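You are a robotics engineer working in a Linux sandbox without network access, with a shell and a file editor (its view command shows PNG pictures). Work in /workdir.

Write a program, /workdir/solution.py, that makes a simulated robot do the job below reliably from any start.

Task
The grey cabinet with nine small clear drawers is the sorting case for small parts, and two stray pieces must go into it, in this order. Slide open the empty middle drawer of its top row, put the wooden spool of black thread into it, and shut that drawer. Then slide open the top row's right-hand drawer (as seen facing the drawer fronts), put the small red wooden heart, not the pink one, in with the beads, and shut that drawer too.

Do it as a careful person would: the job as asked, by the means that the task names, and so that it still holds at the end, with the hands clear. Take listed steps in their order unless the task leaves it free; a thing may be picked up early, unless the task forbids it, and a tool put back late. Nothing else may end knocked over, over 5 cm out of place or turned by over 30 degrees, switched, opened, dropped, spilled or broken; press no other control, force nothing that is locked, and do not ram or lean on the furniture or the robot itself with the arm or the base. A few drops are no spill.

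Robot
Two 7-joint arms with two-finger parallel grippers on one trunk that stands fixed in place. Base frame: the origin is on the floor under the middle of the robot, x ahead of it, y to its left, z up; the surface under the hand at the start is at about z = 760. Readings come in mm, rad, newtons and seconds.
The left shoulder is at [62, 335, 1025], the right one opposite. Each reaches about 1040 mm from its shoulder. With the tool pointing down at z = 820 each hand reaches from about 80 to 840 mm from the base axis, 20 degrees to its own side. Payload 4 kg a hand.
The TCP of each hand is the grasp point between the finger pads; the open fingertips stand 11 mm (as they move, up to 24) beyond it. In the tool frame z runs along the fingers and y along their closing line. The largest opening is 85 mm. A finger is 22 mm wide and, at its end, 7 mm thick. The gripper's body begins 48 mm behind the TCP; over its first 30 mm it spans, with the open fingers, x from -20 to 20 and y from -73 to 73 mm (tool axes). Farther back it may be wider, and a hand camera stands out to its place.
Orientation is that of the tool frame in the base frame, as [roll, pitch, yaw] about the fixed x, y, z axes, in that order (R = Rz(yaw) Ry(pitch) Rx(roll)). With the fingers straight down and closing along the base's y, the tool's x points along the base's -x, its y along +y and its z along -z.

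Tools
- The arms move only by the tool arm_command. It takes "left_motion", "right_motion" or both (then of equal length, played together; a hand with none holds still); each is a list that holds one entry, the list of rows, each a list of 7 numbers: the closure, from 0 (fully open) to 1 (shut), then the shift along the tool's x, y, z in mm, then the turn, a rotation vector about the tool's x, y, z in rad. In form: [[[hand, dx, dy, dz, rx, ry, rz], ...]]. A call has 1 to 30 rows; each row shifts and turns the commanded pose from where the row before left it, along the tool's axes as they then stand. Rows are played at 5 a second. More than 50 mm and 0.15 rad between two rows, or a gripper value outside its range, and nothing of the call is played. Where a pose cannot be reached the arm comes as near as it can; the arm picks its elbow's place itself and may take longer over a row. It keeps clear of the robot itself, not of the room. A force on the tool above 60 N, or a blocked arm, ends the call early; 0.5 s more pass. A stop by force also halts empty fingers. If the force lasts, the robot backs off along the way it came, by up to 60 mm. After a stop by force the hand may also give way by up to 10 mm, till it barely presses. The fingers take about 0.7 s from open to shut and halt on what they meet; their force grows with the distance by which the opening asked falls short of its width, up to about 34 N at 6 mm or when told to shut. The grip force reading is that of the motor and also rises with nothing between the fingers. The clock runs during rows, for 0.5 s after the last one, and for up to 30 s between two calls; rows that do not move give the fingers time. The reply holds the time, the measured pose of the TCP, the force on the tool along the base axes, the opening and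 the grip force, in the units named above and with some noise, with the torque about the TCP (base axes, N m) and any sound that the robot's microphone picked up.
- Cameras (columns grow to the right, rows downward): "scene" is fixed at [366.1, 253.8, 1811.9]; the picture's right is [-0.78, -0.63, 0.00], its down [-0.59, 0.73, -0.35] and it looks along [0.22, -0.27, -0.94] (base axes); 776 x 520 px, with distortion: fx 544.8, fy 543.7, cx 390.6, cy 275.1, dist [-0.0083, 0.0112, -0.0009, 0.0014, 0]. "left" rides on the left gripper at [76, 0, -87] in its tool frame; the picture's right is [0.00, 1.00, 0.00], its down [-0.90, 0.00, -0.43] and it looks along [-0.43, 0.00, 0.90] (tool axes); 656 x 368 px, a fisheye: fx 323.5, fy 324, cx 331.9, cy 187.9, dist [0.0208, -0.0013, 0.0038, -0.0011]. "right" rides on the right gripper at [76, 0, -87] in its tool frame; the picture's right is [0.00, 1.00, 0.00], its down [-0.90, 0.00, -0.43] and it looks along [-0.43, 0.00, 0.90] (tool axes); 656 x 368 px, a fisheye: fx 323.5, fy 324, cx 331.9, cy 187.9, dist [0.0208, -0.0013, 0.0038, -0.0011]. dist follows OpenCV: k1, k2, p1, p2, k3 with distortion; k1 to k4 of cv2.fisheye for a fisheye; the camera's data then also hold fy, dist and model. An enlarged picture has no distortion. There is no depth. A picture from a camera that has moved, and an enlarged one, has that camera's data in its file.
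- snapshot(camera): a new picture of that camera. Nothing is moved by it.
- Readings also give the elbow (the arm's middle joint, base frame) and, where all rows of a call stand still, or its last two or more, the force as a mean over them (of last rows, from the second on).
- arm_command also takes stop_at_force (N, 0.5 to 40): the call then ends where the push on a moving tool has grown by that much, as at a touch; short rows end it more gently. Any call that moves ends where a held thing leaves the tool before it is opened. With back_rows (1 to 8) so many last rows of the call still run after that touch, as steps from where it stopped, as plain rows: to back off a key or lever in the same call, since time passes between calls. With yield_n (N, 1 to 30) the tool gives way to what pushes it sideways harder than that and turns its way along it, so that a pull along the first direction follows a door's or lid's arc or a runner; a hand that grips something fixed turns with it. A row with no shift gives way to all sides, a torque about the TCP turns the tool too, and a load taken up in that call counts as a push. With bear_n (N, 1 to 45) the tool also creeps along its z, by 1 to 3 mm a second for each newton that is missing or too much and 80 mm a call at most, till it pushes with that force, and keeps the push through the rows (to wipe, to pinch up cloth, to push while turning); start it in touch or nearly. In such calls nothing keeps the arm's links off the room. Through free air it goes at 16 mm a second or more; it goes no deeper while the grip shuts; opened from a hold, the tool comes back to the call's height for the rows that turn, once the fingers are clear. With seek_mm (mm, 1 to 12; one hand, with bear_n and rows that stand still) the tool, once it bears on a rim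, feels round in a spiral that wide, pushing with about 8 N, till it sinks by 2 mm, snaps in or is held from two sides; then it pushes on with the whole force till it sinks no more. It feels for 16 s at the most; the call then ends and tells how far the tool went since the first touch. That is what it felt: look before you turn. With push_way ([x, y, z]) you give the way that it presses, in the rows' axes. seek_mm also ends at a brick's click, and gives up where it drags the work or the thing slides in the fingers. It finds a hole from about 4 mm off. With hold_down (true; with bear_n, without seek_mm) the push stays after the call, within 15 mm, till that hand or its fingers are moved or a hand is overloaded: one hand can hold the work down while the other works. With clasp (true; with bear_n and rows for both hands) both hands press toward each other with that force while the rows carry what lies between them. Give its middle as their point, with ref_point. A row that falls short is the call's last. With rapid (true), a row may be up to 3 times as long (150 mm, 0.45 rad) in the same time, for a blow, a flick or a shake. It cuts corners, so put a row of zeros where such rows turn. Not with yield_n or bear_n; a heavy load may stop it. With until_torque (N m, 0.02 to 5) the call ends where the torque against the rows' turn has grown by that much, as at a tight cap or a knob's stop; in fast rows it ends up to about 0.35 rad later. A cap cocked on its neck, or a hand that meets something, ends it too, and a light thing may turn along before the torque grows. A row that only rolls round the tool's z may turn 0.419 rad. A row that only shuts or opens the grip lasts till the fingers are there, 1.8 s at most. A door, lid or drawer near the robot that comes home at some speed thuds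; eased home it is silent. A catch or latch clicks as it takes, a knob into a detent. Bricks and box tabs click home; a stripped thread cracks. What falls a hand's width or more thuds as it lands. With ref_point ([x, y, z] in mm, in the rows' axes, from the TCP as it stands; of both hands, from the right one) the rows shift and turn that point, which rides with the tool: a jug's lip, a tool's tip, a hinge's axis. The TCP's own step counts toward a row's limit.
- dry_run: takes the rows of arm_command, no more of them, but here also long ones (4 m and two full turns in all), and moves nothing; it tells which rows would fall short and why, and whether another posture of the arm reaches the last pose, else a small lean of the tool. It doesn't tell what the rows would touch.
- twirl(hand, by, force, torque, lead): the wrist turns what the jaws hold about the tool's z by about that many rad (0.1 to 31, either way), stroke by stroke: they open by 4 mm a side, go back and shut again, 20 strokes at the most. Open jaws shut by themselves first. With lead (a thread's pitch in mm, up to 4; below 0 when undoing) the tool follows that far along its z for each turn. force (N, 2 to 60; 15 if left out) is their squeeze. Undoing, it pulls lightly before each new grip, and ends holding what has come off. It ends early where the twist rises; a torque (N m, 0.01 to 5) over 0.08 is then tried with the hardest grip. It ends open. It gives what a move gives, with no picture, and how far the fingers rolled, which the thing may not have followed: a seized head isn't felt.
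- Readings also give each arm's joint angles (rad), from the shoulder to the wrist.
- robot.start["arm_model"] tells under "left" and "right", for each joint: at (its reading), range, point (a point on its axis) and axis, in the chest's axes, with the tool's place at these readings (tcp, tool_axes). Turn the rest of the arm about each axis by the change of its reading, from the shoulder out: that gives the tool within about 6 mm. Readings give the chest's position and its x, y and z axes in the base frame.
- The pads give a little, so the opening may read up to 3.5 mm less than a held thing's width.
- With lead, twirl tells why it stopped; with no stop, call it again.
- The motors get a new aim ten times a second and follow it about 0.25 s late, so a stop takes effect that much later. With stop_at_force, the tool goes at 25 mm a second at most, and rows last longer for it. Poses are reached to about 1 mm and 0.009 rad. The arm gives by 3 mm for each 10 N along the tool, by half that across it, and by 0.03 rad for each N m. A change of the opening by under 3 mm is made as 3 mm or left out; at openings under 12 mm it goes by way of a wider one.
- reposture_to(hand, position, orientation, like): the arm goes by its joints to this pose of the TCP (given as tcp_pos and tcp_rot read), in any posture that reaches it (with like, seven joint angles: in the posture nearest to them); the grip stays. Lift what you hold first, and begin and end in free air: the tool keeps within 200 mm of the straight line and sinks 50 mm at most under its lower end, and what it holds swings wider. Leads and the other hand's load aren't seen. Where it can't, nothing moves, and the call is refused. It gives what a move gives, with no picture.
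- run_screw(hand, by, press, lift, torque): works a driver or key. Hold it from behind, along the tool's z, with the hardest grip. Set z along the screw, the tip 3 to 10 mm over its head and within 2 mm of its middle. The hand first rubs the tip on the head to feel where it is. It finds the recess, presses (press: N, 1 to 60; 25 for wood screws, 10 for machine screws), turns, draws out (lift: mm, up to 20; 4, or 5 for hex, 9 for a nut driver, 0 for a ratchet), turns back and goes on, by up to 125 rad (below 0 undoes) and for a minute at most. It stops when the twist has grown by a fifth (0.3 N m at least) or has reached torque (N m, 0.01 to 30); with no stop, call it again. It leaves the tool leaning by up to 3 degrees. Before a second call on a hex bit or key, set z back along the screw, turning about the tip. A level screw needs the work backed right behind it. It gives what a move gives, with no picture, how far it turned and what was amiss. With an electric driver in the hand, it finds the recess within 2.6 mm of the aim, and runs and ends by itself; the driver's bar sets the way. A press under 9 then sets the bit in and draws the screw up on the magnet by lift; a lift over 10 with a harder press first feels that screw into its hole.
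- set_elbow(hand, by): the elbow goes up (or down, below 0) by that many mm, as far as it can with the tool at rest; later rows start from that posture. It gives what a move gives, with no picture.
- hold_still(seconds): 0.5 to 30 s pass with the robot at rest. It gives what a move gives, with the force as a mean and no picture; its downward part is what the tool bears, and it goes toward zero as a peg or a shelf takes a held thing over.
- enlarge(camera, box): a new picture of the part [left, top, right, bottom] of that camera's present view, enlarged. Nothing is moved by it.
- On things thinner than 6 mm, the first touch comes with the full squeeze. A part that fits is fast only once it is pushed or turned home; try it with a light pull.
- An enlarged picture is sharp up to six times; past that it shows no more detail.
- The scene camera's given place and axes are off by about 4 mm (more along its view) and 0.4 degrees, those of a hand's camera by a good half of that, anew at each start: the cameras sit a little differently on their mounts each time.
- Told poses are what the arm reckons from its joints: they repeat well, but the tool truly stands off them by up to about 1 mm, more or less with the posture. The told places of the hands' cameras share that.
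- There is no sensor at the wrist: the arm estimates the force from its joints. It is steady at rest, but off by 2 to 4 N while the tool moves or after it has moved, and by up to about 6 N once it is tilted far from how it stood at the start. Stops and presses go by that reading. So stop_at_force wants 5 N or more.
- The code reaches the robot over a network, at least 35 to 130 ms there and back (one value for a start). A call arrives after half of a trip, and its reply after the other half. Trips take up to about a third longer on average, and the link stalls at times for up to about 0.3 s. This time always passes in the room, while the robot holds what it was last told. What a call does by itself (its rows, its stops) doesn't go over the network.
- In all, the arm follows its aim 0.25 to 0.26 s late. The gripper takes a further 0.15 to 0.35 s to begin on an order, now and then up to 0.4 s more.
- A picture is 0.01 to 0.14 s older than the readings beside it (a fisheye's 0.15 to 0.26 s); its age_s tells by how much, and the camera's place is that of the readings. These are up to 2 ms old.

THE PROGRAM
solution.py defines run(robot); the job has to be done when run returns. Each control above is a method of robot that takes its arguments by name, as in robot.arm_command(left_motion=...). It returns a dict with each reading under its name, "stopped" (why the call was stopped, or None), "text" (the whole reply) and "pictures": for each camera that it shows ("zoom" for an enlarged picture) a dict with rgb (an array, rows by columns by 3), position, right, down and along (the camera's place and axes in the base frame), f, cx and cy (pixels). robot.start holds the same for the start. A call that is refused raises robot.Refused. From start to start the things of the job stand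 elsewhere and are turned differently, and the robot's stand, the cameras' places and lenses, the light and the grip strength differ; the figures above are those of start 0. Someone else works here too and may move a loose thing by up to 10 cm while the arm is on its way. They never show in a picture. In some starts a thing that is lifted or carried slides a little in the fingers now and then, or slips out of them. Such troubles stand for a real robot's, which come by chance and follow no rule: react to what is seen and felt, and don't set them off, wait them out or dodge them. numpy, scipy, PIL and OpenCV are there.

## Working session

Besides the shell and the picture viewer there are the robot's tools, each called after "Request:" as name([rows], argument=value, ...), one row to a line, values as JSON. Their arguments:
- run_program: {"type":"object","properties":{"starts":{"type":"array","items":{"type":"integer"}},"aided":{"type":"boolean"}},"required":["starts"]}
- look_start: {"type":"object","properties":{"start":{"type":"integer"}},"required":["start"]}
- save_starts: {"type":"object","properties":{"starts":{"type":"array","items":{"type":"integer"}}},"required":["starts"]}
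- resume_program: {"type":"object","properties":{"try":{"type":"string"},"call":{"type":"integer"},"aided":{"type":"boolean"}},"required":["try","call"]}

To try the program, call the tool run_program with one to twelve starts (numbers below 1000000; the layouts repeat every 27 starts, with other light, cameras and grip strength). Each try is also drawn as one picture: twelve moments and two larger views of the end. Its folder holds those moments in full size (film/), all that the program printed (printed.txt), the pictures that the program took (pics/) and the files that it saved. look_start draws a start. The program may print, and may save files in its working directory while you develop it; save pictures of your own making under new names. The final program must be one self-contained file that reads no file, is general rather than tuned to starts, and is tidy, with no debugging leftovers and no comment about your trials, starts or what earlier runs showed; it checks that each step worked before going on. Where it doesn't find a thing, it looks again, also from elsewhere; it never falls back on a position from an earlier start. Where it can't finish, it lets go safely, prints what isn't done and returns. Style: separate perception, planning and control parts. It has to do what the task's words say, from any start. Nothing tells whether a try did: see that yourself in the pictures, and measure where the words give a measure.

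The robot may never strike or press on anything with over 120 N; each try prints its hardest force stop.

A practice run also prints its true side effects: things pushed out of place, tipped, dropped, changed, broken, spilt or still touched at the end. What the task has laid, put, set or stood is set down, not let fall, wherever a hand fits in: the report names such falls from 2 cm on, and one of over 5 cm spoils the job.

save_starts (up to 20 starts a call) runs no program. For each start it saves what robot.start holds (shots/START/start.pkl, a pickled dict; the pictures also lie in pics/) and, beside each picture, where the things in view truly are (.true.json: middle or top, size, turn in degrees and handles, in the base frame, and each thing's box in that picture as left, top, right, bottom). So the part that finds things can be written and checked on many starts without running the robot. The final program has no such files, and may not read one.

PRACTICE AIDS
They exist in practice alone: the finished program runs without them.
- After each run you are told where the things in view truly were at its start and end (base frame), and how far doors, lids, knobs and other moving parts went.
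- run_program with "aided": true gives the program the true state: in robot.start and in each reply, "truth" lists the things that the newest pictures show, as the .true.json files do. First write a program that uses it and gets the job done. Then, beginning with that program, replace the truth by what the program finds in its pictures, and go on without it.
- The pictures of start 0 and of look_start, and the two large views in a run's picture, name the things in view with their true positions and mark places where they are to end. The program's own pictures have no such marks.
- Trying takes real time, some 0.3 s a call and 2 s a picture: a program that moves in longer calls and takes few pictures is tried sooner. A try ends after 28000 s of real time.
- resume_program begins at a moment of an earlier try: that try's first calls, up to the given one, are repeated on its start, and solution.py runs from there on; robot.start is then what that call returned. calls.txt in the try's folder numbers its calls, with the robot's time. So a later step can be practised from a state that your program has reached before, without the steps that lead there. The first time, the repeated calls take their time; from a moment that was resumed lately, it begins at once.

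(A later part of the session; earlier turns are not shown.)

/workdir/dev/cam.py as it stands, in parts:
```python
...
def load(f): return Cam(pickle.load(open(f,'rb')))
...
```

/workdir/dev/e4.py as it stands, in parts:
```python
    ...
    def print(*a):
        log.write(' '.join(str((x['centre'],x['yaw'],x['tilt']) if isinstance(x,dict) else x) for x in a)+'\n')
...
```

Request:
run_program(starts=[54,56,58,61,66,69])

```text
start 54: the program ran to its end; ended at 269 s after 129 calls; force stops 0; side effects: none; picture: runs/013_start54/film.png
truly, at the start (base frame, mm): top middle trimmings cabinet drawer middle [800.0, 70.0, 929.0], slid to 0.0 (shut 0.0, open 117.0); thread spool middle [433.0, 295.0, 781.0], turned -65.0 degrees; top middle trimmings cabinet drawer inside top [802.0, 70.0, 913.0], turned -90.0 degrees; top right trimmings cabinet drawer middle [800.0, -46.0, 929.0], slid to 0.0 (shut 0.0, open 117.0); wooden heart middle [639.0, -158.0, 762.0], turned -17.0 degrees; top right trimmings cabinet drawer inside top [801.0, -46.0, 913.0], turned -90.0 degrees; wooden bead middle [750.0, -82.0, 922.0], turned -90.0 degrees; wooden bead middle [750.0, 222.0, 922.0], turned -90.0 degrees; wooden bead middle [750.0, 150.0, 922.0], turned -90.0 degrees; wooden bead middle [776.0, -72.0, 922.0], turned -90.0 degrees; wooden bead middle [776.0, 212.0, 922.0], turned -90.0 degrees
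truly, at the end (base frame, mm): top middle trimmings cabinet drawer middle [797.0, 72.0, 929.0], slid to 0.0 (shut 0.0, open 117.0); thread spool middle [789.0, 73.0, 934.0], turned -139.0 degrees; top right trimmings cabinet drawer middle [796.0, -44.0, 929.0], slid to 0.1 (shut 0.0, open 117.0); wooden heart middle [801.0, -45.0, 915.0], turned -93.0 degrees; top right trimmings cabinet drawer inside top [798.0, -44.0, 913.0], turned -91.0 degrees; length of yarn middle [626.0, 397.0, 768.0]; wooden heart middle [665.0, -416.0, 762.0], turned -40.0 degrees; wooden star middle [670.0, -367.0, 762.0], turned -65.0 degrees; wooden star middle [670.0, -466.0, 762.0], turned -15.0 degrees; wooden bead middle [749.0, 224.0, 922.0], turned -91.0 degrees; wooden bead middle [749.0, 200.0, 922.0], turned -91.0 degrees; pearl flower middle [705.0, -266.0, 762.0], turned -22.0 degrees; wooden bead middle [775.0, 214.0, 922.0], turned -91.0 degrees; pearl flower middle [705.0, -248.0, 762.0], turned -39.0 degrees; wooden bead middle [748.0, 176.0, 922.0], turned -91.0 degrees; pearl flower middle [725.0, -266.0, 762.0], turned 63.0 degrees
truly, parts that move: top middle trimmings cabinet drawer slides from 0 (shut) to 117 (open) mm: 0 at the start, 0 to 111.8 on the way, 0 at the end; top right trimmings cabinet drawer slides from 0 (shut) to 117 (open) mm: 0 at the start, 0 to 109.7 on the way, 0.1 at the end; top left trimmings cabinet drawer slides from 0 (shut) to 117 (open) mm: 0 at the start, 0 to 0 on the way, 0 at the end; middle left trimmings cabinet drawer slides from 0 (shut) to 117 (open) mm: 0 at the start, 0 to 0 on the way, 0 at the end; middle middle trimmings cabinet drawer slides from 0 (shut) to 117 (open) mm: 0 at the start, 0 to 0 on the way, 0 at the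 end; middle right trimmings cabinet drawer slides from 0 (shut) to 117 (open) mm: 0 at the start, 0 to 0 on the way, 0 at the end
Trouble: the red heart slipped out of the right hand.
Done: both pieces are in their drawers, and the drawers are shut.

start 56: the program ran to its end; ended at 245 s after 117 calls; force stops 0; side effects: none; picture: runs/013_start56/film.png
truly, at the start (base frame, mm): top middle trimmings cabinet drawer middle [850.0, 20.0, 929.0], slid to 0.0 (shut 0.0, open 117.0); thread spool middle [448.0, -52.0, 781.0], turned 136.0 degrees; top middle trimmings cabinet drawer inside top [851.0, 20.0, 913.0], turned -90.0 degrees; top right trimmings cabinet drawer middle [850.0, -96.0, 929.0], slid to 0.0 (shut 0.0, open 117.0); wooden heart middle [551.0, -195.0, 762.0], turned -94.0 degrees; top right trimmings cabinet drawer inside top [851.0, -96.0, 913.0], turned -90.0 degrees
truly, at the end (base frame, mm): top middle trimmings cabinet drawer middle [846.0, 20.0, 929.0], slid to 0.0 (shut 0.0, open 117.0); top right trimmings cabinet drawer middle [847.0, -96.0, 929.0], slid to 0.0 (shut 0.0, open 117.0); wooden heart middle [855.0, -90.0, 915.0], turned -115.0 degrees; top right trimmings cabinet drawer inside top [849.0, -96.0, 913.0], turned -90.0 degrees; length of yarn middle [676.0, 347.0, 768.0]; wooden star middle [720.0, -416.0, 762.0], turned -65.0 degrees; wooden heart middle [715.0, -465.0, 762.0], turned -40.0 degrees; wooden star middle [721.0, -515.0, 762.0], turned -15.0 degrees; leaf-patterned jar middle [631.0, 651.0, 827.0], turned 90.0 degrees; pearl flower middle [755.0, -316.0, 762.0], turned -22.0 degrees; pearl flower middle [755.0, -298.0, 762.0], turned -39.0 degrees; pearl flower middle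 [755.0, -280.0, 762.0], turned -56.0 degrees; pearl flower middle [775.0, -316.0, 762.0], turned 63.0 degrees; pearl flower middle [755.0, -262.0, 762.0], turned -73.0 degrees; pearl flower middle [775.0, -298.0, 762.0], turned 46.0 degrees; pearl flower middle [775.0, -280.0, 762.0], turned 29.0 degrees
truly, parts that move: top middle trimmings cabinet drawer slides from 0 (shut) to 117 (open) mm: 0 at the start, 0 to 111.8 on the way, 0 at the end; top right trimmings cabinet drawer slides from 0 (shut) to 117 (open) mm: 0 at the start, 0 to 110.9 on the way, 0 at the end; top left trimmings cabinet drawer slides from 0 (shut) to 117 (open) mm: 0 at the start, 0 to 0 on the way, 0 at the end; banding wheel head turns from 0 (shut) to 360 (open) degrees: -0 at the start, -0 to -0 on the way, -0 at the end; glue gun switch slides from 0 (shut) to 13 (open) mm: 0 at the start, 0 to 0 on the way, 0 at the end; middle middle trimmings cabinet drawer slides from 0 (shut) to 117 (open) mm: 0 at the start, 0 to 0 on the way, 0 at the end; middle right trimmings cabinet drawer slides from 0 (shut) to 117 (open) mm: 0 at the start, 0 to 0.1 on the way, 0 at the end
Done: both pieces are in their drawers, and the drawers are shut.

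start 58: the program ran to its end; ended at 274 s after 126 calls; force stops 0; side effects: none; picture: runs/013_start58/film.png
truly, at the start (base frame, mm): top middle trimmings cabinet drawer middle [850.0, 20.0, 929.0], slid to 0.0 (shut 0.0, open 117.0); thread spool middle [548.0, 313.0, 781.0], turned -35.0 degrees; top right trimmings cabinet drawer middle [850.0, -96.0, 929.0], slid to 0.0 (shut 0.0, open 117.0); wooden heart middle [586.0, -127.0, 762.0], turned -34.0 degrees; top right trimmings cabinet drawer inside top [851.0, -96.0, 913.0], turned -90.0 degrees
truly, at the end (base frame, mm): top middle trimmings cabinet drawer middle [848.0, 16.0, 929.0], slid to 0.0 (shut 0.0, open 117.0); thread spool middle [840.0, 16.0, 934.0], turned 10.0 degrees; top middle trimmings cabinet drawer inside top [850.0, 16.0, 913.0], turned -89.0 degrees; top right trimmings cabinet drawer middle [850.0, -100.0, 929.0], slid to 0.0 (shut 0.0, open 117.0); top right trimmings cabinet drawer inside top [852.0, -100.0, 913.0], turned -89.0 degrees; length of yarn middle [676.0, 347.0, 768.0]; wooden star middle [720.0, -417.0, 762.0], turned -65.0 degrees; wooden heart middle [715.0, -466.0, 762.0], turned -40.0 degrees; wooden star middle [720.0, -516.0, 762.0], turned -15.0 degrees; leaf-patterned jar middle [631.0, 651.0, 827.0], turned 90.0 degrees; pearl flower middle [755.0, -316.0, 762.0], turned -22.0 degrees; pearl flower middle [755.0, -298.0, 762.0], turned -39.0 degrees; pearl flower middle [755.0, -280.0, 762.0], turned -56.0 degrees; pearl flower middle [775.0, -316.0, 762.0], turned 63.0 degrees; pearl flower middle [755.0, -262.0, 762.0], turned -73.0 degrees; pearl flower middle [775.0, -298.0, 762.0], turned 46.0 degrees
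truly, parts that move: top middle trimmings cabinet drawer slides from 0 (shut) to 117 (open) mm: 0 at the start, 0 to 112.4 on the way, 0 at the end; top right trimmings cabinet drawer slides from 0 (shut) to 117 (open) mm: 0 at the start, 0 to 110.9 on the way, 0 at the end; top left trimmings cabinet drawer slides from 0 (shut) to 117 (open) mm: 0 at the start, 0 to 0 on the way, 0 at the end; banding wheel head turns from 0 (shut) to 360 (open) degrees: -0 at the start, -0 to -0 on the way, -0 at the end; glue gun switch slides from 0 (shut) to 13 (open) mm: 0 at the start, 0 to 0 on the way, 0 at the end; middle middle trimmings cabinet drawer slides from 0 (shut) to 117 (open) mm: 0 at the start, 0 to 0 on the way, 0 at the end; middle right trimmings cabinet drawer slides from 0 (shut) to 117 (open) mm: 0 at the start, 0 to 0 on the way, 0 at the end
Trouble: the red heart slipped out of the right hand.
Done: both pieces are in their drawers, and the drawers are shut.

start 61: the program ran to its end; ended at 246 s after 113 calls; force stops 0; side effects: none; picture: runs/013_start61/film.png
truly, at the start (base frame, mm): top middle trimmings cabinet drawer middle [850.0, -30.0, 929.0], slid to 0.0 (shut 0.0, open 117.0); thread spool middle [499.0, 73.0, 781.0], turned -53.0 degrees; top middle trimmings cabinet drawer inside top [851.0, -30.0, 913.0], turned -90.0 degrees; top right trimmings cabinet drawer middle [850.0, -146.0, 929.0], slid to 0.0 (shut 0.0, open 117.0); wooden heart middle [611.0, -179.0, 762.0], turned 75.0 degrees; top right trimmings cabinet drawer inside top [851.0, -146.0, 913.0], turned -90.0 degrees
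truly, at the end (base frame, mm): top middle trimmings cabinet drawer middle [846.0, -31.0, 929.0], slid to 0.0 (shut 0.0, open 117.0); thread spool middle [839.0, -31.0, 934.0], turned -47.0 degrees; top right trimmings cabinet drawer middle [846.0, -147.0, 929.0], slid to 0.1 (shut 0.0, open 117.0); wooden heart middle [858.0, -148.0, 915.0], turned 64.0 degrees; top right trimmings cabinet drawer inside top [848.0, -147.0, 913.0], turned -90.0 degrees; leaf-patterned jar middle [631.0, 601.0, 827.0], turned 90.0 degrees; length of yarn middle [676.0, 297.0, 768.0]; wooden star middle [720.0, -466.0, 762.0], turned -65.0 degrees; wooden heart middle [715.0, -515.0, 762.0], turned -40.0 degrees; pearl flower middle [755.0, -366.0, 762.0], turned -22.0 degrees; pearl flower middle [755.0, -348.0, 762.0], turned -39.0 degrees; pearl flower middle [755.0, -330.0, 762.0], turned -56.0 degrees; pearl flower middle [755.0, -312.0, 762.0], turned -73.0 degrees; pearl flower middle [775.0, -366.0, 762.0], turned 63.0 degrees; pearl flower middle [755.0, -294.0, 762.0], turned -90.0 degrees; wooden star middle [721.0, -565.0, 762.0], turned -15.0 degrees
truly, parts that move: top middle trimmings cabinet drawer slides from 0 (shut) to 117 (open) mm: 0 at the start, 0 to 112.1 on the way, 0 at the end; top right trimmings cabinet drawer slides from 0 (shut) to 117 (open) mm: 0 at the start, 0 to 111.5 on the way, 0.1 at the end; top left trimmings cabinet drawer slides from 0 (shut) to 117 (open) mm: 0 at the start, 0 to 0 on the way, 0 at the end; banding wheel head turns from 0 (shut) to 360 (open) degrees: -0 at the start, -0 to -0 on the way, -0 at the end; middle middle trimmings cabinet drawer slides from 0 (shut) to 117 (open) mm: 0 at the start, 0 to 0 on the way, 0 at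 the end; middle right trimmings cabinet drawer slides from 0 (shut) to 117 (open) mm: 0 at the start, 0 to 0 on the way, 0 at the end
Done: both pieces are in their drawers, and the drawers are shut.

start 66: the program ran to its end; ended at 224 s after 112 calls; force stops 0; side effects: none; picture: runs/013_start66/film.png
truly, at the start (base frame, mm): top middle trimmings cabinet drawer middle [900.0, -30.0, 929.0], slid to 0.0 (shut 0.0, open 117.0); thread spool middle [676.0, 249.0, 781.0], turned 115.0 degrees; top middle trimmings cabinet drawer inside top [901.0, -30.0, 913.0], turned -90.0 degrees; top right trimmings cabinet drawer middle [900.0, -146.0, 929.0], slid to 0.0 (shut 0.0, open 117.0); wooden heart middle [638.0, -342.0, 762.0], turned -114.0 degrees
truly, at the end (base frame, mm): top middle trimmings cabinet drawer middle [896.0, -31.0, 929.0], slid to 0.0 (shut 0.0, open 117.0); thread spool middle [889.0, -32.0, 934.0], turned 117.0 degrees; top middle trimmings cabinet drawer inside top [898.0, -31.0, 913.0], turned -90.0 degrees; top right trimmings cabinet drawer middle [896.0, -147.0, 929.0], slid to 0.0 (shut 0.0, open 117.0); top right trimmings cabinet drawer inside top [898.0, -147.0, 913.0], turned -90.0 degrees; leaf-patterned jar middle [681.0, 601.0, 827.0], turned 90.0 degrees; length of yarn middle [699.0, 275.0, 768.0]; wooden star middle [770.0, -467.0, 762.0], turned -65.0 degrees; wooden heart middle [765.0, -516.0, 762.0], turned -40.0 degrees; pearl flower middle [805.0, -366.0, 762.0], turned -22.0 degrees; pearl flower middle [805.0, -348.0, 762.0], turned -39.0 degrees; pearl flower middle [805.0, -330.0, 762.0], turned -56.0 degrees; pearl flower middle [805.0, -312.0, 762.0], turned -73.0 degrees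; wooden star middle [770.0, -566.0, 762.0], turned -15.0 degrees; pearl flower middle [805.0, -294.0, 762.0], turned -90.0 degrees; pearl flower middle [825.0, -366.0, 762.0], turned 63.0 degrees
truly, parts that move: top middle trimmings cabinet drawer slides from 0 (shut) to 117 (open) mm: 0 at the start, 0 to 111 on the way, 0 at the end; top right trimmings cabinet drawer slides from 0 (shut) to 117 (open) mm: 0 at the start, 0 to 111 on the way, 0 at the end; banding wheel head turns from 0 (shut) to 360 (open) degrees: -0 at the start, -0 to -0 on the way, -0 at the end; top left trimmings cabinet drawer slides from 0 (shut) to 117 (open) mm: 0 at the start, 0 to 0 on the way, 0 at the end; middle middle trimmings cabinet drawer slides from 0 (shut) to 117 (open) mm: 0 at the start, 0 to 0 on the way, 0 at the end; bottom left trimmings cabinet drawer slides from 0 (shut) to 117 (open) mm: 0 at the start, 0 to 0 on the way, 0 at the end; middle right trimmings cabinet drawer slides from 0 (shut) to 117 (open) mm: 0 at the start, 0 to 0 on the way, 0 at the end
Done: both pieces are in their drawers, and the drawers are shut.

start 69: the program ran to its end; ended at 239 s after 113 calls; force stops 0; side effects: none; picture: runs/013_start69/film.png
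truly, at the start (base frame, mm): top middle trimmings cabinet drawer middle [850.0, 20.0, 929.0], slid to 0.0 (shut 0.0, open 117.0); thread spool middle [653.0, -50.0, 781.0], turned -15.0 degrees; top middle trimmings cabinet drawer inside top [852.0, 20.0, 913.0], turned -90.0 degrees; top right trimmings cabinet drawer middle [850.0, -96.0, 929.0], slid to 0.0 (shut 0.0, open 117.0); wooden heart middle [692.0, -268.0, 762.0], turned 121.0 degrees
truly, at the end (base frame, mm): top middle trimmings cabinet drawer middle [846.0, 19.0, 929.0], slid to 0.0 (shut 0.0, open 117.0); thread spool middle [836.0, 16.0, 934.0], turned -13.0 degrees; top right trimmings cabinet drawer middle [847.0, -97.0, 929.0], slid to 0.0 (shut 0.0, open 117.0); wooden heart middle [858.0, -98.0, 915.0], turned 91.0 degrees; top right trimmings cabinet drawer inside top [849.0, -97.0, 913.0], turned -89.0 degrees; length of yarn middle [676.0, 347.0, 768.0]; wooden star middle [720.0, -417.0, 762.0], turned -65.0 degrees; wooden heart middle [715.0, -466.0, 762.0], turned -40.0 degrees; wooden star middle [720.0, -516.0, 762.0], turned -15.0 degrees; leaf-patterned jar middle [631.0, 651.0, 827.0], turned 90.0 degrees; pearl flower middle [755.0, -316.0, 762.0], turned -22.0 degrees; pearl flower middle [755.0, -298.0, 762.0], turned -39.0 degrees; pearl flower middle [755.0, -280.0, 762.0], turned -56.0 degrees; pearl flower middle [775.0, -316.0, 762.0], turned 63.0 degrees; pearl flower middle [755.0, -262.0, 762.0], turned -73.0 degrees; pearl flower middle [775.0, -298.0, 762.0], turned 46.0 degrees
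truly, parts that move: top middle trimmings cabinet drawer slides from 0 (shut) to 117 (open) mm: 0 at the start, 0 to 111.1 on the way, 0 at the end; top right trimmings cabinet drawer slides from 0 (shut) to 117 (open) mm: 0 at the start, 0 to 109.8 on the way, 0 at the end; top left trimmings cabinet drawer slides from 0 (shut) to 117 (open) mm: 0 at the start, 0 to 0 on the way, 0 at the end; banding wheel head turns from 0 (shut) to 360 (open) degrees: -0 at the start, -0 to -0 on the way, -0 at the end; middle left trimmings cabinet drawer slides from 0 (shut) to 117 (open) mm: 0 at the start, 0 to 0 on the way, 0 at the end; middle middle trimmings cabinet drawer slides from 0 (shut) to 117 (open) mm: 0 at the start, 0 to 0 on the way, 0 at the end; bottom right trimmings cabinet drawer slides from 0 (shut) to 117 (open) mm: 0 at the start, 0 to 0 on the way, 0 at the end; middle right trimmings cabinet drawer slides from 0 (shut) to 117 (open) mm: 0 at the start, 0 to 0 on the way, 0 at the end
Done: both pieces are in their drawers, and the drawers are shut.
```

```bash
cd /workdir; grep -v '   cmd' runs/013_start54/log.txt | cut -c1-220
```

```text
   3.2 reposture left [P([450.0, 150.0, 1120.0] t30 h180) [0.5, 0.1, 0.0, 1.8, 0.0, 0.8, 2.6]]  -> None at [449.9, 150.1, 1119.8] w85.2
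  12.3 reposture left [P([520.0, 400.0, 980.0] t10 h0) [-0.6, 0.4, -0.6, 1.7, 0.3, 1.0, -0.1]]  -> None at [519.7, 399.9, 979.9] w85.2
  12.3 overview  [left P([450.0, 150.0, 1120.0] t30 h180)]  -> [pic1 C(728.0 66.0 0.00 {})] None
  16.0 reposture right [P([450.0, -150.0, 1120.0] t30 h180) [0.5, 0.1, 0.0, 1.8, 0.0, 0.8, 2.6]]  -> None at [450.0, -149.5, 1120.5] w85.2
  25.2 reposture right [P([520.0, -400.0, 980.0] t10 h0) [-0.6, 0.4, -0.6, 1.7, 0.3, 1.0, -0.1]]  -> None at [520.5, -399.9, 980.0] w85.2
  25.2 overview  [right P([450.0, -150.0, 1120.0] t30 h180)]  -> [pic2 C(722.0 68.0 0.00 {})] None
  35.8 calibrate  [left [pic3 C(728.0 66.0 0.00 {})]]  -> True C(729.5 70.6 -0.07 {})
  46.0 calibrate  [right [pic4 C(722.0 68.0 0.00 {})]]  -> True C(730.3 69.6 0.05 {})
  46.0 hints  [spool [pic4 pic4 pic4 pic4]]  -> [[432.9, 295.0, 781.5] [1042.1, 592.8, 774.0]] 
  54.1 look_at  [[432.9, 295.0, 781.5] 300.0]  -> pic5 
  54.1 sight  [spool pic5]  -> S(spool [432.7, 295.4, 781.5] m0.83) 
  54.1 choose_grasp  [S(spool [432.7, 295.4, 781.5] m0.83) C(730.3 69.6 0.05 {0: 113.0})]  -> G(left P([432.2, 293.5, 799.4] t20 h75) w28.0 c1.1) 
  54.1 choose_grasp  [S(spool [432.7, 295.4, 781.5] m0.83) C(730.3 69.6 0.05 {0: 0.0})]  -> G(left P([432.2, 293.5, 799.4] t20 h75) w28.0 c1.1) 
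  58.8 look_at_drawer  [left 0]  -> pic6 C(729.4 70.5 -0.08 {0: -0.0})
  63.0 feel left [P([707.8, 70.6, 945.0] t58 h-0) 5.0]  -> True at [707.3, 70.5, 944.6] w85.2
  65.2 grip left [0.0]  -> None at [707.4, 69.9, 945.8] w67.2
  72.4 grip left [85.0]  -> None at [594.6, 70.8, 945.6] w85.2
  74.1 pull_tab left [P([707.8, 70.6, 945.0] t58 h-0) [-113.0, 0.2, -0.0]]  -> [-113.2, 0.2, 0.6] at [564.1, 70.8, 950.5] w85.2
  76.8 look_at_drawer  [left 0]  -> pic7 C(729.1 71.3 -0.17 {0: 112.0})
  81.6 sight  [spool pic8]  -> S(spool [432.9, 295.6, 781.5] m0.91) 
  81.6 choose_grasp  [S(spool [432.9, 295.6, 781.5] m0.91) C(729.1 71.3 -0.17 {0: 112.0}) G(left P([432.2, 293.5, 799.4] t20 h75) w28.0 c1.1)]  -> G(left P([432.4, 293.7, 799.4] t20 h75) w28.0 c1.1) 
  87.6 feel left [P([432.4, 293.7, 799.4] t20 h75) 5.0]  -> True at [432.2, 293.6, 799.0] w48.4
  89.3 grip left [0.0]  -> None at [432.3, 293.6, 799.3] w27.2
  91.5 take left [G(left P([432.4, 293.7, 799.4] t20 h75) w28.0 c1.1)]  -> True at [425.8, 270.7, 864.7] w27.2
 101.5 feel left [P([676.7, 71.4, 969.4] t20 h-0) 5.0]  -> True at [676.5, 71.5, 969.8] w27.2
 104.3 feel left [P([676.7, 71.4, 953.4] t20 h-0) 1.5] [5.0] -> True at [676.9, 72.1, 953.6] w27.2
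 105.7 grip left [34.2]  -> None at [676.8, 72.1, 953.5] w34.0
 108.2 set_down left [P([676.7, 71.4, 953.4] t20 h-0)]  -> True at [677.1, 71.2, 1026.3] w34.0
 109.8 grip left [85.0]  -> None at [677.1, 71.3, 1026.2] w85.2
 110.9 sight  [spool pic9]  -> S(spool [677.3, 72.8, 934.5] m0.86) 
 110.9 put  [left]  -> True 
 115.2 look_at_drawer  [left 0]  -> pic10 C(728.7 71.1 -0.21 {0: 112.1})
 119.5 feel left [P([595.0, 71.6, 945.0] t58 h-0) 5.0]  -> True at [594.5, 72.2, 945.6] w85.2
 121.6 grip left [0.0]  -> None at [595.1, 71.5, 946.0] w67.2
 127.2   STOP left None ['heard: click'] [706.6, 71.1, 945.5] F [-3.3, -3.0, 2.5] w 67.2
 129.5 grip left [85.0]  -> None at [706.6, 71.1, 945.5] w85.2
 131.1 pull_tab left [P([595.0, 71.6, 945.0] t58 h-0) [114.1, -0.4, 0.0]]  -> [111.6, -0.5, 0.5] at [679.3, 71.1, 950.1] w85.2
 133.9 look_at_drawer  [left 0]  -> pic11 C(728.8 72.0 -0.44 {0: -0.1})
 133.9 hints  [red heart [pic11 pic11 pic11 pic11]]  -> [[637.7, -158.6, 762.5] [637.5, -156.0, 762.5] [638.4, -157.3, 762.5] [636.5, -155.7, 762.5] [893.4, -230.0, 762.5]] 
 139.8 reposture left [P([520.0, 400.0, 980.0] t10 h0) [-0.6, 0.4, -0.6, 1.7, 0.3, 1.0, -0.1]]  -> None at [519.6, 400.0, 979.9] w85.2
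 143.8 look_at  [[637.7, -158.6, 762.5] 300.0]  -> pic12 
 143.8 sight  [red heart pic12]  -> S(red heart [638.5, -158.2, 762.5] m0.95) 
 143.8 choose_grasp  [S(red heart [638.5, -158.2, 762.5] m0.95) C(728.8 72.0 -0.44 {0: -0.1, -1: 113.0})]  -> G(right P([638.3, -158.9, 786.2] t30 h73) w32.0 c15.1) 
 143.8 choose_grasp  [S(red heart [638.5, -158.2, 762.5] m0.95) C(728.8 72.0 -0.44 {0: -0.1, -1: 0.0})]  -> G(right P([638.5, -158.4, 784.0] t0 h-17) w28.6 c4.2) 
 147.9 sight  [red heart pic13]  -> S(red heart [639.0, -157.9, 762.5] m0.94) 
 147.9 choose_grasp  [S(red heart [639.0, -157.9, 762.5] m0.94) C(728.8 72.0 -0.44 {0: -0.1}) G(right P([638.5, -158.4, 784.0] t0 h-17) w28.6 c4.2)]  -> G(right P([638.9, -158.1, 784.0] t0 h-17) w28.6 c4.2) 
 152.7 feel right [P([638.9, -158.1, 790.0] t0 h-17) 5.0]  -> True at [639.8, -158.1, 789.1] w49.2
 156.0   STOP right stopped in row 13 (right hand): the force on the tool changed by as much as was asked; the commanded pose now lies on the row's line, as far along as the tool got [] [639.6, -158.3, 780.9] F [-0.7, 0.
 156.0 feel right [P([638.9, -158.1, 774.0] t0 h-17) 1.0] [5.0] -> False at [639.6, -158.3, 780.9] w49.2
 157.0 find_table right [G(right P([638.9, -158.1, 784.0] t0 h-17) w28.6 c4.2)]  -> True at [638.9, -157.3, 784.5] w49.2
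 158.7 grip right [0.0]  -> None at [638.8, -157.3, 784.5] w28.8
 160.9 take right [G(right P([638.9, -158.1, 784.0] t0 h-17) w28.6 c4.2)]  -> True at [638.7, -157.8, 854.4] w28.8
 168.7 look_at_drawer  [left -1]  -> pic14 C(728.6 71.8 -0.49 {0: -0.1, -1: 0.1})
 172.9 feel left [P([705.9, -44.0, 945.0] t58 h-0) 5.0]  -> True at [705.6, -43.2, 944.8] w85.2
 175.1 grip left [0.0]  -> None at [704.8, -44.5, 944.5] w67.2
 183.5 grip left [85.0]  -> None at [592.4, -42.7, 945.1] w85.2
 185.1 pull_tab left [P([705.9, -44.0, 945.0] t58 h-0) [-112.9, 1.0, -0.0]]  -> [-112.6, 1.3, -0.2] at [562.8, -42.5, 949.8] w85.2
 187.8 look_at_drawer  [left -1]  -> pic15 C(727.3 72.8 -0.65 {0: -0.1, -1: 110.5})
 194.8 reposture left [P([520.0, 400.0, 980.0] t10 h0) [-0.6, 0.4, -0.6, 1.7, 0.3, 1.0, -0.1]]  -> None at [519.8, 400.1, 979.9] w85.2
 196.7   STOP right stopped in row 7 (right hand): the held thing left the tool; the commanded pose is now the measured one ['heard: thud'] [534.7, -341.5, 950.1] F [0.8, 0.5, 0.8] w 0.0
 196.7   ! put the red heart slipped out of the right hand
 198.7 grip right [85.0]  -> None at [535.1, -341.6, 950.4] w85.2
 202.9 look_at  [[534.7, -341.5, 770.0] 300.0]  -> pic16 
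 202.9 sight  [red heart pic16]  -> S(red heart [538.7, -353.6, 762.5] m0.90) 
 202.9 choose_grasp  [S(red heart [538.7, -353.6, 762.5] m0.90) C(727.3 72.8 -0.65 {0: -0.1, -1: 113.0})]  -> G(right P([538.7, -353.6, 783.8] t0 h53) w32.0 c3.1) 
 202.9 choose_grasp  [S(red heart [538.7, -353.6, 762.5] m0.90) C(727.3 72.8 -0.65 {0: -0.1, -1: 0.0})]  -> G(right P([538.7, -353.6, 783.8] t0 h53) w32.0 c3.1) 
 208.9 sight  [red heart pic17]  -> S(red heart [539.1, -354.5, 762.5] m0.92) 
 208.9 choose_grasp  [S(red heart [539.1, -354.5, 762.5] m0.92) C(727.3 72.8 -0.65 {0: -0.1, -1: 110.5}) G(right P([538.7, -353.6, 783.8] t0 h53) w32.0 c3.1)]  -> G(right P([539.1, -354.5, 783.8] t0 h54) w32.0 c3.1) 
 213.7 feel right [P([539.1, -354.5, 789.8] t0 h54) 5.0]  -> True at [538.8, -354.9, 788.7] w52.4
 216.7   STOP right stopped in row 12 (right hand): the force on the tool changed by as much as was asked; the commanded pose now lies on the row's line, as far along as the tool got [] [539.4, -354.2, 780.6] F [1.5, 0.5
 216.7 feel right [P([539.1, -354.5, 773.8] t0 h54) 1.0] [5.0] -> False at [539.4, -354.2, 780.6] w52.4
 217.7 find_table right [G(right P([539.1, -354.5, 783.8] t0 h54) w32.0 c3.1)]  -> True at [538.4, -354.5, 784.1] w52.4
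 219.4 grip right [0.0]  -> None at [538.5, -354.5, 784.1] w32.0
 221.6 take right [G(right P([539.1, -354.5, 783.8] t0 h54) w32.0 c3.1)]  -> True at [538.5, -354.8, 853.6] w32.0
 232.6 feel right [P([684.9, -42.7, 962.7] t15 h-1) 5.0]  -> True at [685.4, -44.1, 961.9] w32.0
 235.4 feel right [P([684.9, -42.7, 946.7] t15 h-1) 1.5] [5.0] -> True at [684.8, -44.4, 945.7] w32.0
 237.1 grip right [36.5]  -> None at [685.0, -44.4, 946.0] w36.4
 239.3 set_down right [P([684.9, -42.7, 946.7] t15 h-1)]  -> True at [683.6, -43.7, 1017.8] w36.4
 241.2 grip right [85.0]  -> None at [683.7, -43.6, 1017.5] w85.2
 242.3 sight  [red heart pic18]  -> S(red heart [690.7, -44.9, 915.5] m0.91) 
 242.3 put  [right]  -> True 
 247.6 look_at_drawer  [right -1]  -> pic19 C(727.8 71.9 -0.52 {0: -0.1, -1: 110.3})
 251.8 feel right [P([594.8, -42.9, 945.0] t58 h-1) 5.0]  -> True at [595.2, -43.2, 945.9] w85.2
 253.7 grip right [0.0]  -> None at [595.2, -42.8, 946.2] w67.2
 259.4   STOP right None ['heard: click'] [705.7, -43.6, 946.1] F [-5.9, -2.8, 4.3] w 67.2
 261.2 grip right [85.0]  -> None at [705.7, -43.6, 946.0] w85.2
 262.8 pull_tab right [P([594.8, -42.9, 945.0] t58 h-1) [112.3, -1.0, 0.0]]  -> [110.9, -0.7, 1.1] at [677.3, -42.9, 950.7] w85.2
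 265.6 look_at_drawer  [right -1]  -> pic20 C(727.3 72.2 -0.53 {0: -0.1, -1: 0.1})
```

```bash
cd /workdir; awk '$1>140 && $1<235' runs/013_start58/log.txt | cut -c1-200
```

```text
 141.7     cmd left 14 [520.4, 401.0, 980.8] F [2.2, -1.2, -1.3] w 85.2 [-0.86, 0.515, -1.028, 1.686, 0.522, 1.045, -0.309]
 143.5 reposture left [P([520.0, 400.0, 980.0] t10 h0) [-0.6, 0.4, -0.6, 1.7, 0.3, 1.0, -0.1]]  -> None at [520.0, 399.8, 980.2] w85.2
 146.6     cmd right 12 [518.0, -86.3, 937.6] F [1.1, 0.9, -0.2] w 85.2 [1.227, 0.569, 0.525, 1.789, 0.602, 0.754, -1.754]
 147.7 look_at  [[585.1, -125.5, 762.5] 300.0]  -> pic12 
 147.7 sight  [red heart pic12]  -> S(red heart [585.5, -125.9, 762.5] m0.89) 
 147.7 choose_grasp  [S(red heart [585.5, -125.9, 762.5] m0.89) C(779.7 12.8 0.16 {0: 0.1, -1: 113.0})]  -> G(right P([585.3, -126.3, 786.1] t20 h55) w32.0 c13.2) 
 147.7 choose_grasp  [S(red heart [585.5, -125.9, 762.5] m0.89) C(779.7 12.8 0.16 {0: 0.1, -1: 0.0})]  -> G(right P([585.5, -125.9, 783.8] t0 h55) w32.0 c3.7) 
 152.0     cmd right 15 [585.6, -126.3, 853.4] F [0.4, 1.7, 0.6] w 85.2 [0.166, 0.815, -0.38, 1.326, 0.311, 1.059, 0.37]
 153.2 sight  [red heart pic13]  -> S(red heart [586.1, -125.8, 762.5] m0.91) 
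 153.2 choose_grasp  [S(red heart [586.1, -125.8, 762.5] m0.91) C(779.7 12.8 0.16 {0: 0.1}) G(right P([585.5, -125.9, 783.8] t0 h55) w32.0 c3.7)]  -> G(right P([586.1, -125.8, 783.8] t0 h56) w32.0 c3.
 155.8     cmd right 8 [586.4, -125.6, 818.6] F [0.0, 2.3, 1.8] w 52.3 [0.169, 0.862, -0.37, 1.356, 0.332, 0.983, 0.379]
 158.0     cmd right 8 [585.9, -126.0, 788.8] F [1.7, 2.8, 1.7] w 52.3 [0.176, 0.904, -0.354, 1.379, 0.346, 0.92, 0.368]
 158.0 feel right [P([586.1, -125.8, 789.8] t0 h56) 5.0]  -> True at [585.9, -126.0, 788.8] w52.3
 161.4   STOP right stopped in row 13 (right hand): the force on the tool changed by as much as was asked; the commanded pose now lies on the row's line, as far along as the tool got [] [586.2, -125.7
 161.4     cmd right 16 [586.2, -125.7, 780.4] F [1.4, 1.4, 1.8] w 52.1 [0.18, 0.916, -0.349, 1.382, 0.349, 0.904, 0.365]
 161.4 feel right [P([586.1, -125.8, 773.8] t0 h56) 1.0] [5.0] -> False at [586.2, -125.7, 780.4] w52.1
 162.4     cmd right 2 [586.0, -125.7, 783.6] F [-0.4, 1.4, 1.8] w 52.3 [0.187, 0.911, -0.346, 1.377, 0.351, 0.916, 0.361]
 162.4 find_table right [G(right P([586.1, -125.8, 783.8] t0 h56) w32.0 c3.7)]  -> True at [586.0, -125.7, 783.6] w52.3
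 164.1     cmd right 2 [586.1, -125.7, 783.6] F [-0.4, 1.4, 2.0] w 31.9 [0.187, 0.911, -0.346, 1.377, 0.351, 0.916, 0.361]
 164.1 grip right [0.0]  -> None at [586.1, -125.7, 783.6] w31.9
 166.3     cmd right 8 [586.5, -125.8, 854.6] F [0.1, 3.3, -2.1] w 31.9 [0.175, 0.815, -0.374, 1.319, 0.312, 1.066, 0.391]
 166.3 take right [G(right P([586.1, -125.8, 783.8] t0 h56) w32.0 c3.7)]  -> True at [586.5, -125.8, 854.6] w31.9
 170.0   STOP right stopped in row 15 (right hand): the held thing left the tool; the commanded pose is now the measured one [] [590.3, -404.1, 840.1] F [1.2, 4.6, -0.4] w 0.0
 170.0     cmd right 15 [590.3, -404.1, 840.1] F [1.2, 4.6, -0.4] w 0.0 [-0.213, 0.744, -0.124, 1.466, 0.105, 0.941, 0.061]
 172.1     cmd right 2 [590.3, -404.0, 840.2] F [1.2, 4.6, -0.4] w 85.2 [-0.213, 0.744, -0.124, 1.466, 0.106, 0.939, 0.061]
 172.1 grip right [85.0]  -> None at [590.3, -404.0, 840.2] w85.2
 174.6     cmd right 9 [522.5, -442.6, 945.4] F [0.7, 1.8, -1.4] w 85.2 [-1.351, 0.595, -1.031, 2.032, -0.211, 0.382, 1.216]
 175.8 look_at  [[590.3, -404.1, 770.0] 300.0]  -> pic14 
 175.8 sight  [red heart pic14]  -> S(red heart [590.7, -394.3, 762.5] m0.88) 
 175.8 choose_grasp  [S(red heart [590.7, -394.3, 762.5] m0.88) C(779.7 12.8 0.16 {0: 0.1, -1: 113.0})]  -> G(right P([590.7, -394.3, 783.8] t0 h-61) w32.0 c3.8) 
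 175.8 choose_grasp  [S(red heart [590.7, -394.3, 762.5] m0.88) C(779.7 12.8 0.16 {0: 0.1, -1: 0.0})]  -> G(right P([590.7, -394.3, 783.8] t0 h-61) w32.0 c3.8) 
 179.5     cmd right 13 [649.1, -103.2, 984.9] F [0.4, -0.2, -0.1] w 85.2 [0.124, 0.614, -0.695, 1.948, -1.173, -0.894, 0.962]
 180.7 look_at_drawer  [right -1]  -> pic15 C(780.0 16.9 0.48 {0: 0.1, -1: -0.0})
 182.6     cmd right 5 [730.2, -99.3, 949.9] F [-1.4, 2.3, 0.5] w 85.2 [0.113, 0.785, -0.634, 1.744, -1.08, -0.827, 1.026]
 185.1     cmd right 9 [759.7, -99.6, 945.4] F [-0.2, -0.2, -0.6] w 85.2 [0.115, 0.827, -0.607, 1.653, -1.091, -0.78, 1.079]
 185.1 feel right [P([759.4, -99.2, 945.0] t58 h0) 5.0]  -> True at [759.7, -99.6, 945.4] w85.2
 187.0     cmd right 2 [759.4, -99.3, 945.4] F [-0.3, 1.6, 0.4] w 67.2 [0.113, 0.826, -0.607, 1.651, -1.1, -0.773, 1.087]
 187.0 grip right [0.0]  -> None at [759.4, -99.3, 945.4] w67.2
 191.2     cmd right 18 [654.7, -99.7, 945.4] F [1.8, 1.1, -1.0] w 67.2 [0.141, 0.71, -0.674, 1.969, -1.047, -0.942, 0.853]
 192.7     cmd right 4 [647.2, -99.7, 945.3] F [2.2, 2.0, -2.0] w 67.2 [0.148, 0.702, -0.675, 1.988, -1.051, -0.953, 0.838]
 194.1     cmd right 2 [647.1, -100.4, 945.3] F [-0.4, 2.4, -1.1] w 85.2 [0.147, 0.702, -0.675, 1.99, -1.049, -0.953, 0.838]
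 194.1 grip right [85.0]  -> None at [647.1, -100.4, 945.3] w85.2
 195.8     cmd right 5 [616.3, -100.3, 949.9] F [1.6, 0.6, -1.3] w 85.2 [0.162, 0.663, -0.705, 2.065, -1.072, -1.0, 0.794]
 195.8 pull_tab right [P([759.4, -99.2, 945.0] t58 h0) [-113.0, -1.0, -0.0]]  -> [-112.2, -0.5, 0.3] at [616.3, -100.3, 949.9] w85.2
 197.5     cmd right 5 [537.1, -101.0, 985.5] F [0.0, -0.2, -2.5] w 85.2 [0.215, 0.494, -0.789, 2.215, -1.239, -1.049, 0.763]
 198.6 look_at_drawer  [right -1]  -> pic16 C(778.0 17.0 0.18 {0: 0.1, -1: 110.0})
 202.5     cmd right 14 [590.2, -394.1, 853.9] F [-0.1, 2.2, 1.2] w 85.2 [-0.574, 0.895, -0.866, 1.442, -2.431, -1.136, 1.663]
 203.7 sight  [red heart pic17]  -> S(red heart [591.5, -394.2, 762.5] m0.91) 
 203.7 choose_grasp  [S(red heart [591.5, -394.2, 762.5] m0.91) C(778.0 17.0 0.18 {0: 0.1, -1: 110.0}) G(right P([590.7, -394.3, 783.8] t0 h-61) w32.0 c3.8)]  -> G(right P([591.5, -394.2, 783.8] t0 h-
 206.2     cmd right 8 [591.5, -393.8, 818.9] F [-1.1, 1.5, 0.9] w 52.3 [-0.56, 0.941, -0.833, 1.471, -2.393, -1.065, 1.614]
 208.5     cmd right 8 [591.2, -394.4, 790.2] F [0.4, -0.3, 1.6] w 52.3 [-0.552, 0.981, -0.806, 1.492, -2.356, -1.011, 1.59]
 208.5 feel right [P([591.5, -394.2, 789.8] t0 h-62) 5.0]  -> True at [591.2, -394.4, 790.2] w52.3
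 212.0   STOP right stopped in row 14 (right hand): the force on the tool changed by as much as was asked; the commanded pose now lies on the row's line, as far along as the tool got [] [591.9, -394.8
 212.0     cmd right 16 [591.9, -394.8, 780.3] F [1.4, 1.6, 2.3] w 52.3 [-0.548, 0.997, -0.798, 1.494, -2.344, -0.995, 1.581]
 212.0 feel right [P([591.5, -394.2, 773.8] t0 h-62) 1.0] [5.0] -> False at [591.9, -394.8, 780.3] w52.3
 213.0     cmd right 2 [591.2, -394.1, 784.3] F [-0.8, 1.0, -1.5] w 52.3 [-0.55, 0.99, -0.803, 1.496, -2.347, -0.998, 1.581]
 213.0 find_table right [G(right P([591.5, -394.2, 783.8] t0 h-62) w32.0 c3.8)]  -> True at [591.2, -394.1, 784.3] w52.3
 214.7     cmd right 2 [591.3, -394.2, 784.3] F [-0.8, 0.9, -1.4] w 31.9 [-0.55, 0.99, -0.803, 1.496, -2.347, -1.0, 1.583]
 214.7 grip right [0.0]  -> None at [591.3, -394.2, 784.3] w31.9
 216.9     cmd right 8 [591.1, -393.7, 854.4] F [1.5, 1.5, -1.2] w 31.9 [-0.574, 0.901, -0.874, 1.433, -2.424, -1.148, 1.639]
 216.9 take right [G(right P([591.5, -394.2, 783.8] t0 h-62) w32.0 c3.8)]  -> True at [591.1, -393.7, 854.4] w31.9
 224.2     cmd right 27 [735.7, -97.9, 1021.2] F [-0.3, 0.5, -0.2] w 31.9 [0.087, 0.955, -1.016, 0.777, -2.133, -1.421, 2.409]
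 227.7     cmd right 14 [736.2, -100.5, 965.4] F [-0.1, 1.4, -0.1] w 31.9 [0.042, 0.991, -1.004, 0.923, -2.103, -1.299, 2.325]
 227.7 feel right [P([735.8, -99.1, 964.8] t20 h0) 5.0]  -> True at [736.2, -100.5, 965.4] w31.9
 230.5     cmd right 11 [736.3, -99.8, 948.8] F [1.3, -0.3, 0.0] w 31.9 [0.035, 1.005, -0.997, 0.955, -2.091, -1.265, 2.302]
 230.5 feel right [P([735.8, -99.1, 948.8] t20 h0) 1.5] [5.0] -> True at [736.3, -99.8, 948.8] w31.9
 231.8     cmd right 2 [736.2, -99.5, 948.6] F [0.7, -0.4, -0.1] w 34.3 [0.035, 1.005, -0.997, 0.955, -2.091, -1.265, 2.302]
 231.8 grip right [36.4]  -> None at [736.2, -99.5, 948.6] w34.3
 234.3     cmd right 9 [736.2, -99.0, 1021.3] F [0.5, 2.0, -1.3] w 37.2 [0.082, 0.956, -1.025, 0.777, -2.128, -1.422, 2.409]
 234.3 set_down right [P([735.8, -99.1, 948.8] t20 h0)]  -> True at [736.2, -99.0, 1021.3] w37.2
```

```bash
cd /workdir; awk '$1<142' runs/013_start58/log.txt | grep -v '   cmd' | cut -c1-200; python3 - <<'E'
import json,glob
for s in (12,39,25,0,15):
    for f in glob.glob(f'shots/{s}/pics/*true.json')+glob.glob(f'shots/{s}/*true.json'):
        d=json.load(open(f))
        items=d if isinstance(d,list) else d.get('things',d)
        for t in items:
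            if 'yarn' in str(t.get('name','')) or 'spool' in str(t.get('name','')): print(s,f.split('/')[-1],t)
E
```

```text
   3.3 reposture left [P([450.0, 150.0, 1120.0] t30 h180) [0.5, 0.1, 0.0, 1.8, 0.0, 0.8, 2.6]]  -> None at [449.7, 149.6, 1120.1] w85.2
  12.5 reposture left [P([520.0, 400.0, 980.0] t10 h0) [-0.6, 0.4, -0.6, 1.7, 0.3, 1.0, -0.1]]  -> None at [520.2, 400.4, 979.8] w85.2
  12.5 overview  [left P([450.0, 150.0, 1120.0] t30 h180)]  -> [pic1 C(782.0 18.0 -1.00 {})] None
  16.5 reposture right [P([450.0, -150.0, 1120.0] t30 h180) [0.5, 0.1, 0.0, 1.8, 0.0, 0.8, 2.6]]  -> None at [450.0, -150.2, 1120.0] w85.2
  25.7 reposture right [P([520.0, -400.0, 980.0] t10 h0) [-0.6, 0.4, -0.6, 1.7, 0.3, 1.0, -0.1]]  -> None at [519.8, -399.5, 979.7] w85.2
  25.7 overview  [right P([450.0, -150.0, 1120.0] t30 h180)]  -> [pic2 C(786.0 20.0 1.00 {})] None
  36.3 calibrate  [left [pic3 C(782.0 18.0 -1.00 {})]]  -> True C(779.6 15.9 -0.32 {})
  46.1 calibrate  [right [pic4 C(786.0 20.0 1.00 {})]]  -> True C(780.4 20.1 0.05 {})
  46.1 hints  [spool [pic4 pic4 pic4 pic4]]  -> [[548.5, 311.0, 781.5] [548.7, 314.6, 781.5]] 
  52.2 look_at  [[548.5, 311.0, 781.5] 300.0]  -> pic5 
  52.2 sight  [spool pic5]  -> S(spool [548.9, 310.0, 781.5] m0.76) 
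  52.2 choose_grasp  [S(spool [548.9, 310.0, 781.5] m0.76) C(780.4 20.1 0.05 {0: 113.0})]  -> G(left P([546.7, 312.2, 799.5] t30 h-45) w28.0 c1.0) 
  52.2 choose_grasp  [S(spool [548.9, 310.0, 781.5] m0.76) C(780.4 20.1 0.05 {0: 0.0})]  -> G(left P([546.7, 312.2, 799.5] t30 h-45) w28.0 c1.0) 
  58.9 look_at_drawer  [left 0]  -> pic6 C(780.3 17.1 -0.27 {0: -0.3})
  63.4 feel left [P([759.0, 17.2, 945.0] t58 h-0) 5.0]  -> True at [759.2, 17.3, 944.8] w85.2
  65.4 grip left [0.0]  -> None at [758.9, 18.3, 944.7] w67.2
  73.0 grip left [85.0]  -> None at [646.0, 18.0, 945.1] w85.2
  74.6 pull_tab left [P([759.0, 17.2, 945.0] t58 h-0) [-113.2, 0.5, -0.0]]  -> [-113.0, 1.1, -0.1] at [615.1, 17.7, 950.2] w85.2
  77.5 look_at_drawer  [left 0]  -> pic7 C(779.9 16.4 -0.19 {0: 112.5})
  82.1 sight  [spool pic8]  -> S(spool [547.8, 310.4, 781.5] m0.88) 
  82.1 choose_grasp  [S(spool [547.8, 310.4, 781.5] m0.88) C(779.9 16.4 -0.19 {0: 112.5}) G(left P([546.7, 312.2, 799.5] t30 h-45) w28.0 c1.0)]  -> G(left P([545.6, 312.6, 799.5] t30 h-45) w28.0 c1.0)
  88.2 feel left [P([545.6, 312.6, 799.5] t30 h-45) 5.0]  -> True at [545.8, 312.4, 798.8] w48.5
  90.2 grip left [0.0]  -> None at [545.7, 312.4, 798.7] w27.1
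  92.5 take left [G(left P([545.6, 312.6, 799.5] t30 h-45) w28.0 c1.0)]  -> True at [521.6, 337.3, 859.9] w27.1
 103.3 feel left [P([726.1, 16.6, 969.5] t30 h-0) 5.0]  -> True at [725.4, 16.6, 969.8] w27.1
 106.2 feel left [P([726.1, 16.6, 953.5] t30 h-0) 1.5] [5.0] -> True at [725.7, 16.9, 953.4] w27.1
 107.6 grip left [34.1]  -> None at [725.7, 16.9, 953.5] w34.1
 109.9 set_down left [P([726.1, 16.6, 953.5] t30 h-0)]  -> True at [725.6, 16.5, 1025.2] w34.1
 111.7 grip left [85.0]  -> None at [725.5, 16.4, 1025.3] w85.2
 112.9 sight  [spool pic9]  -> S(spool [729.0, 16.1, 934.5] m0.86) 
 112.9 put  [left]  -> True 
 118.9 look_at_drawer  [left 0]  -> pic10 C(779.0 15.2 -0.31 {0: 112.4})
 123.3 feel left [P([645.0, 15.9, 945.0] t58 h-0) 5.0]  -> True at [644.9, 16.2, 944.4] w85.2
 125.4 grip left [0.0]  -> None at [645.2, 16.7, 944.7] w67.2
 131.1   STOP left None ['heard: click'] [757.4, 14.9, 945.0] F [-3.0, 2.7, 0.7] w 67.2
 133.4 grip left [85.0]  -> None at [757.4, 14.7, 945.0] w85.2
 135.0 pull_tab left [P([645.0, 15.9, 945.0] t58 h-0) [114.4, -0.6, 0.0]]  -> [112.4, -1.0, 0.0] at [729.4, 15.4, 950.2] w85.2
 137.8 look_at_drawer  [left 0]  -> pic11 C(779.7 12.8 0.16 {0: 0.1})
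 137.8 hints  [red heart [pic11 pic11 pic11 pic11]]  -> [[585.1, -125.5, 762.5] [583.4, -128.6, 762.5]] 
12 000_scene.true.json {'name': 'thread spool', 'centre': [676.0, 249.0, 781.0], 'size': [28.0, 28.0, 43.0], 'yaw': 115.0, 'tilt': 0, 'foot_top_z': [760.0, 803.0], 'box': [489, 164, 506, 187]}
12 000_right.true.json {'name': 'thread spool', 'centre': [676.0, 249.0, 781.0], 'size': [28.0, 28.0, 43.0], 'yaw': 115.0, 'tilt': 0, 'foot_top_z': [760.0, 803.0], 'box': [509, 242, 529, 264]}
12 000_left.true.json {'name': 'thread spool', 'centre': [676.0, 249.0, 781.0], 'size': [28.0, 28.0, 43.0], 'yaw': 115.0, 'tilt': 0, 'foot_top_z': [760.0, 803.0], 'box': [387, 261, 407, 287]}
39 000_scene.true.json {'name': 'thread spool', 'centre': [676.0, 249.0, 781.0], 'size': [28.0, 28.0, 43.0], 'yaw': 115.0, 'tilt': 0, 'foot_top_z': [760.0, 803.0], 'box': [197, 333, 222, 357]}
39 000_right.true.json {'name': 'thread spool', 'centre': [676.0, 249.0, 781.0], 'size': [28.0, 28.0, 43.0], 'yaw': 115.0, 'tilt': 0, 'foot_top_z': [760.0, 803.0], 'box': [513, 246, 532, 268]}
39 000_left.true.json {'name': 'thread spool', 'centre': [676.0, 249.0, 781.0], 'size': [28.0, 28.0, 43.0], 'yaw': 115.0, 'tilt': 0, 'foot_top_z': [760.0, 803.0], 'box': [393, 256, 413, 281]}
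25 000_scene.true.json {'name': 'thread spool', 'centre': [576.0, 40.0, 781.0], 'size': [28.0, 28.0, 43.0], 'yaw': -1.0, 'tilt': 0, 'foot_top_z': [760.0, 803.0], 'box': [304, 420, 327, 448]}
25 000_right.true.json {'name': 'thread spool', 'centre': [576.0, 40.0, 781.0], 'size': [28.0, 28.0, 43.0], 'yaw': -1.0, 'tilt': 0, 'foot_top_z': [760.0, 803.0], 'box': [424, 205, 444, 229]}
25 000_left.true.json {'name': 'thread spool', 'centre': [576.0, 40.0, 781.0], 'size': [28.0, 28.0, 43.0], 'yaw': -1.0, 'tilt': 0, 'foot_top_z': [760.0, 803.0], 'box': [292, 209, 310, 237]}
0 000_scene.true.json {'name': 'thread spool', 'centre': [433.0, 295.0, 781.0], 'size': [28.0, 28.0, 43.0], 'yaw': -65.0, 'tilt': 0, 'foot_top_z': [760.0, 803.0], 'box': [340, 457, 357, 474]}
0 000_right.true.json {'name': 'thread spool', 'centre': [433.0, 295.0, 781.0], 'size': [28.0, 28.0, 43.0], 'yaw': -65.0, 'tilt': 0, 'foot_top_z': [760.0, 803.0], 'box': [541, 139, 567, 163]}
0 000_left.true.json {'name': 'thread spool', 'centre': [433.0, 295.0, 781.0], 'size': [28.0, 28.0, 43.0], 'yaw': -65.0, 'tilt': 0, 'foot_top_z': [760.0, 803.0], 'box': [390, 142, 411, 167]}
15 000_scene.true.json {'name': 'thread spool', 'centre': [653.0, -50.0, 781.0], 'size': [28.0, 28.0, 43.0], 'yaw': -15.0, 'tilt': 0, 'foot_top_z': [760.0, 803.0], 'box': [424, 283, 444, 303]}
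15 000_right.true.json {'name': 'thread spool', 'centre': [653.0, -50.0, 781.0], 'size': [28.0, 28.0, 43.0], 'yaw': -15.0, 'tilt': 0, 'foot_top_z': [760.0, 803.0], 'box': [413, 226, 434, 252]}
15 000_left.true.json {'name': 'thread spool', 'centre': [653.0, -50.0, 781.0], 'size': [28.0, 28.0, 43.0], 'yaw': -15.0, 'tilt': 0, 'foot_top_z': [760.0, 803.0], 'box': [232, 246, 253, 273]}
```

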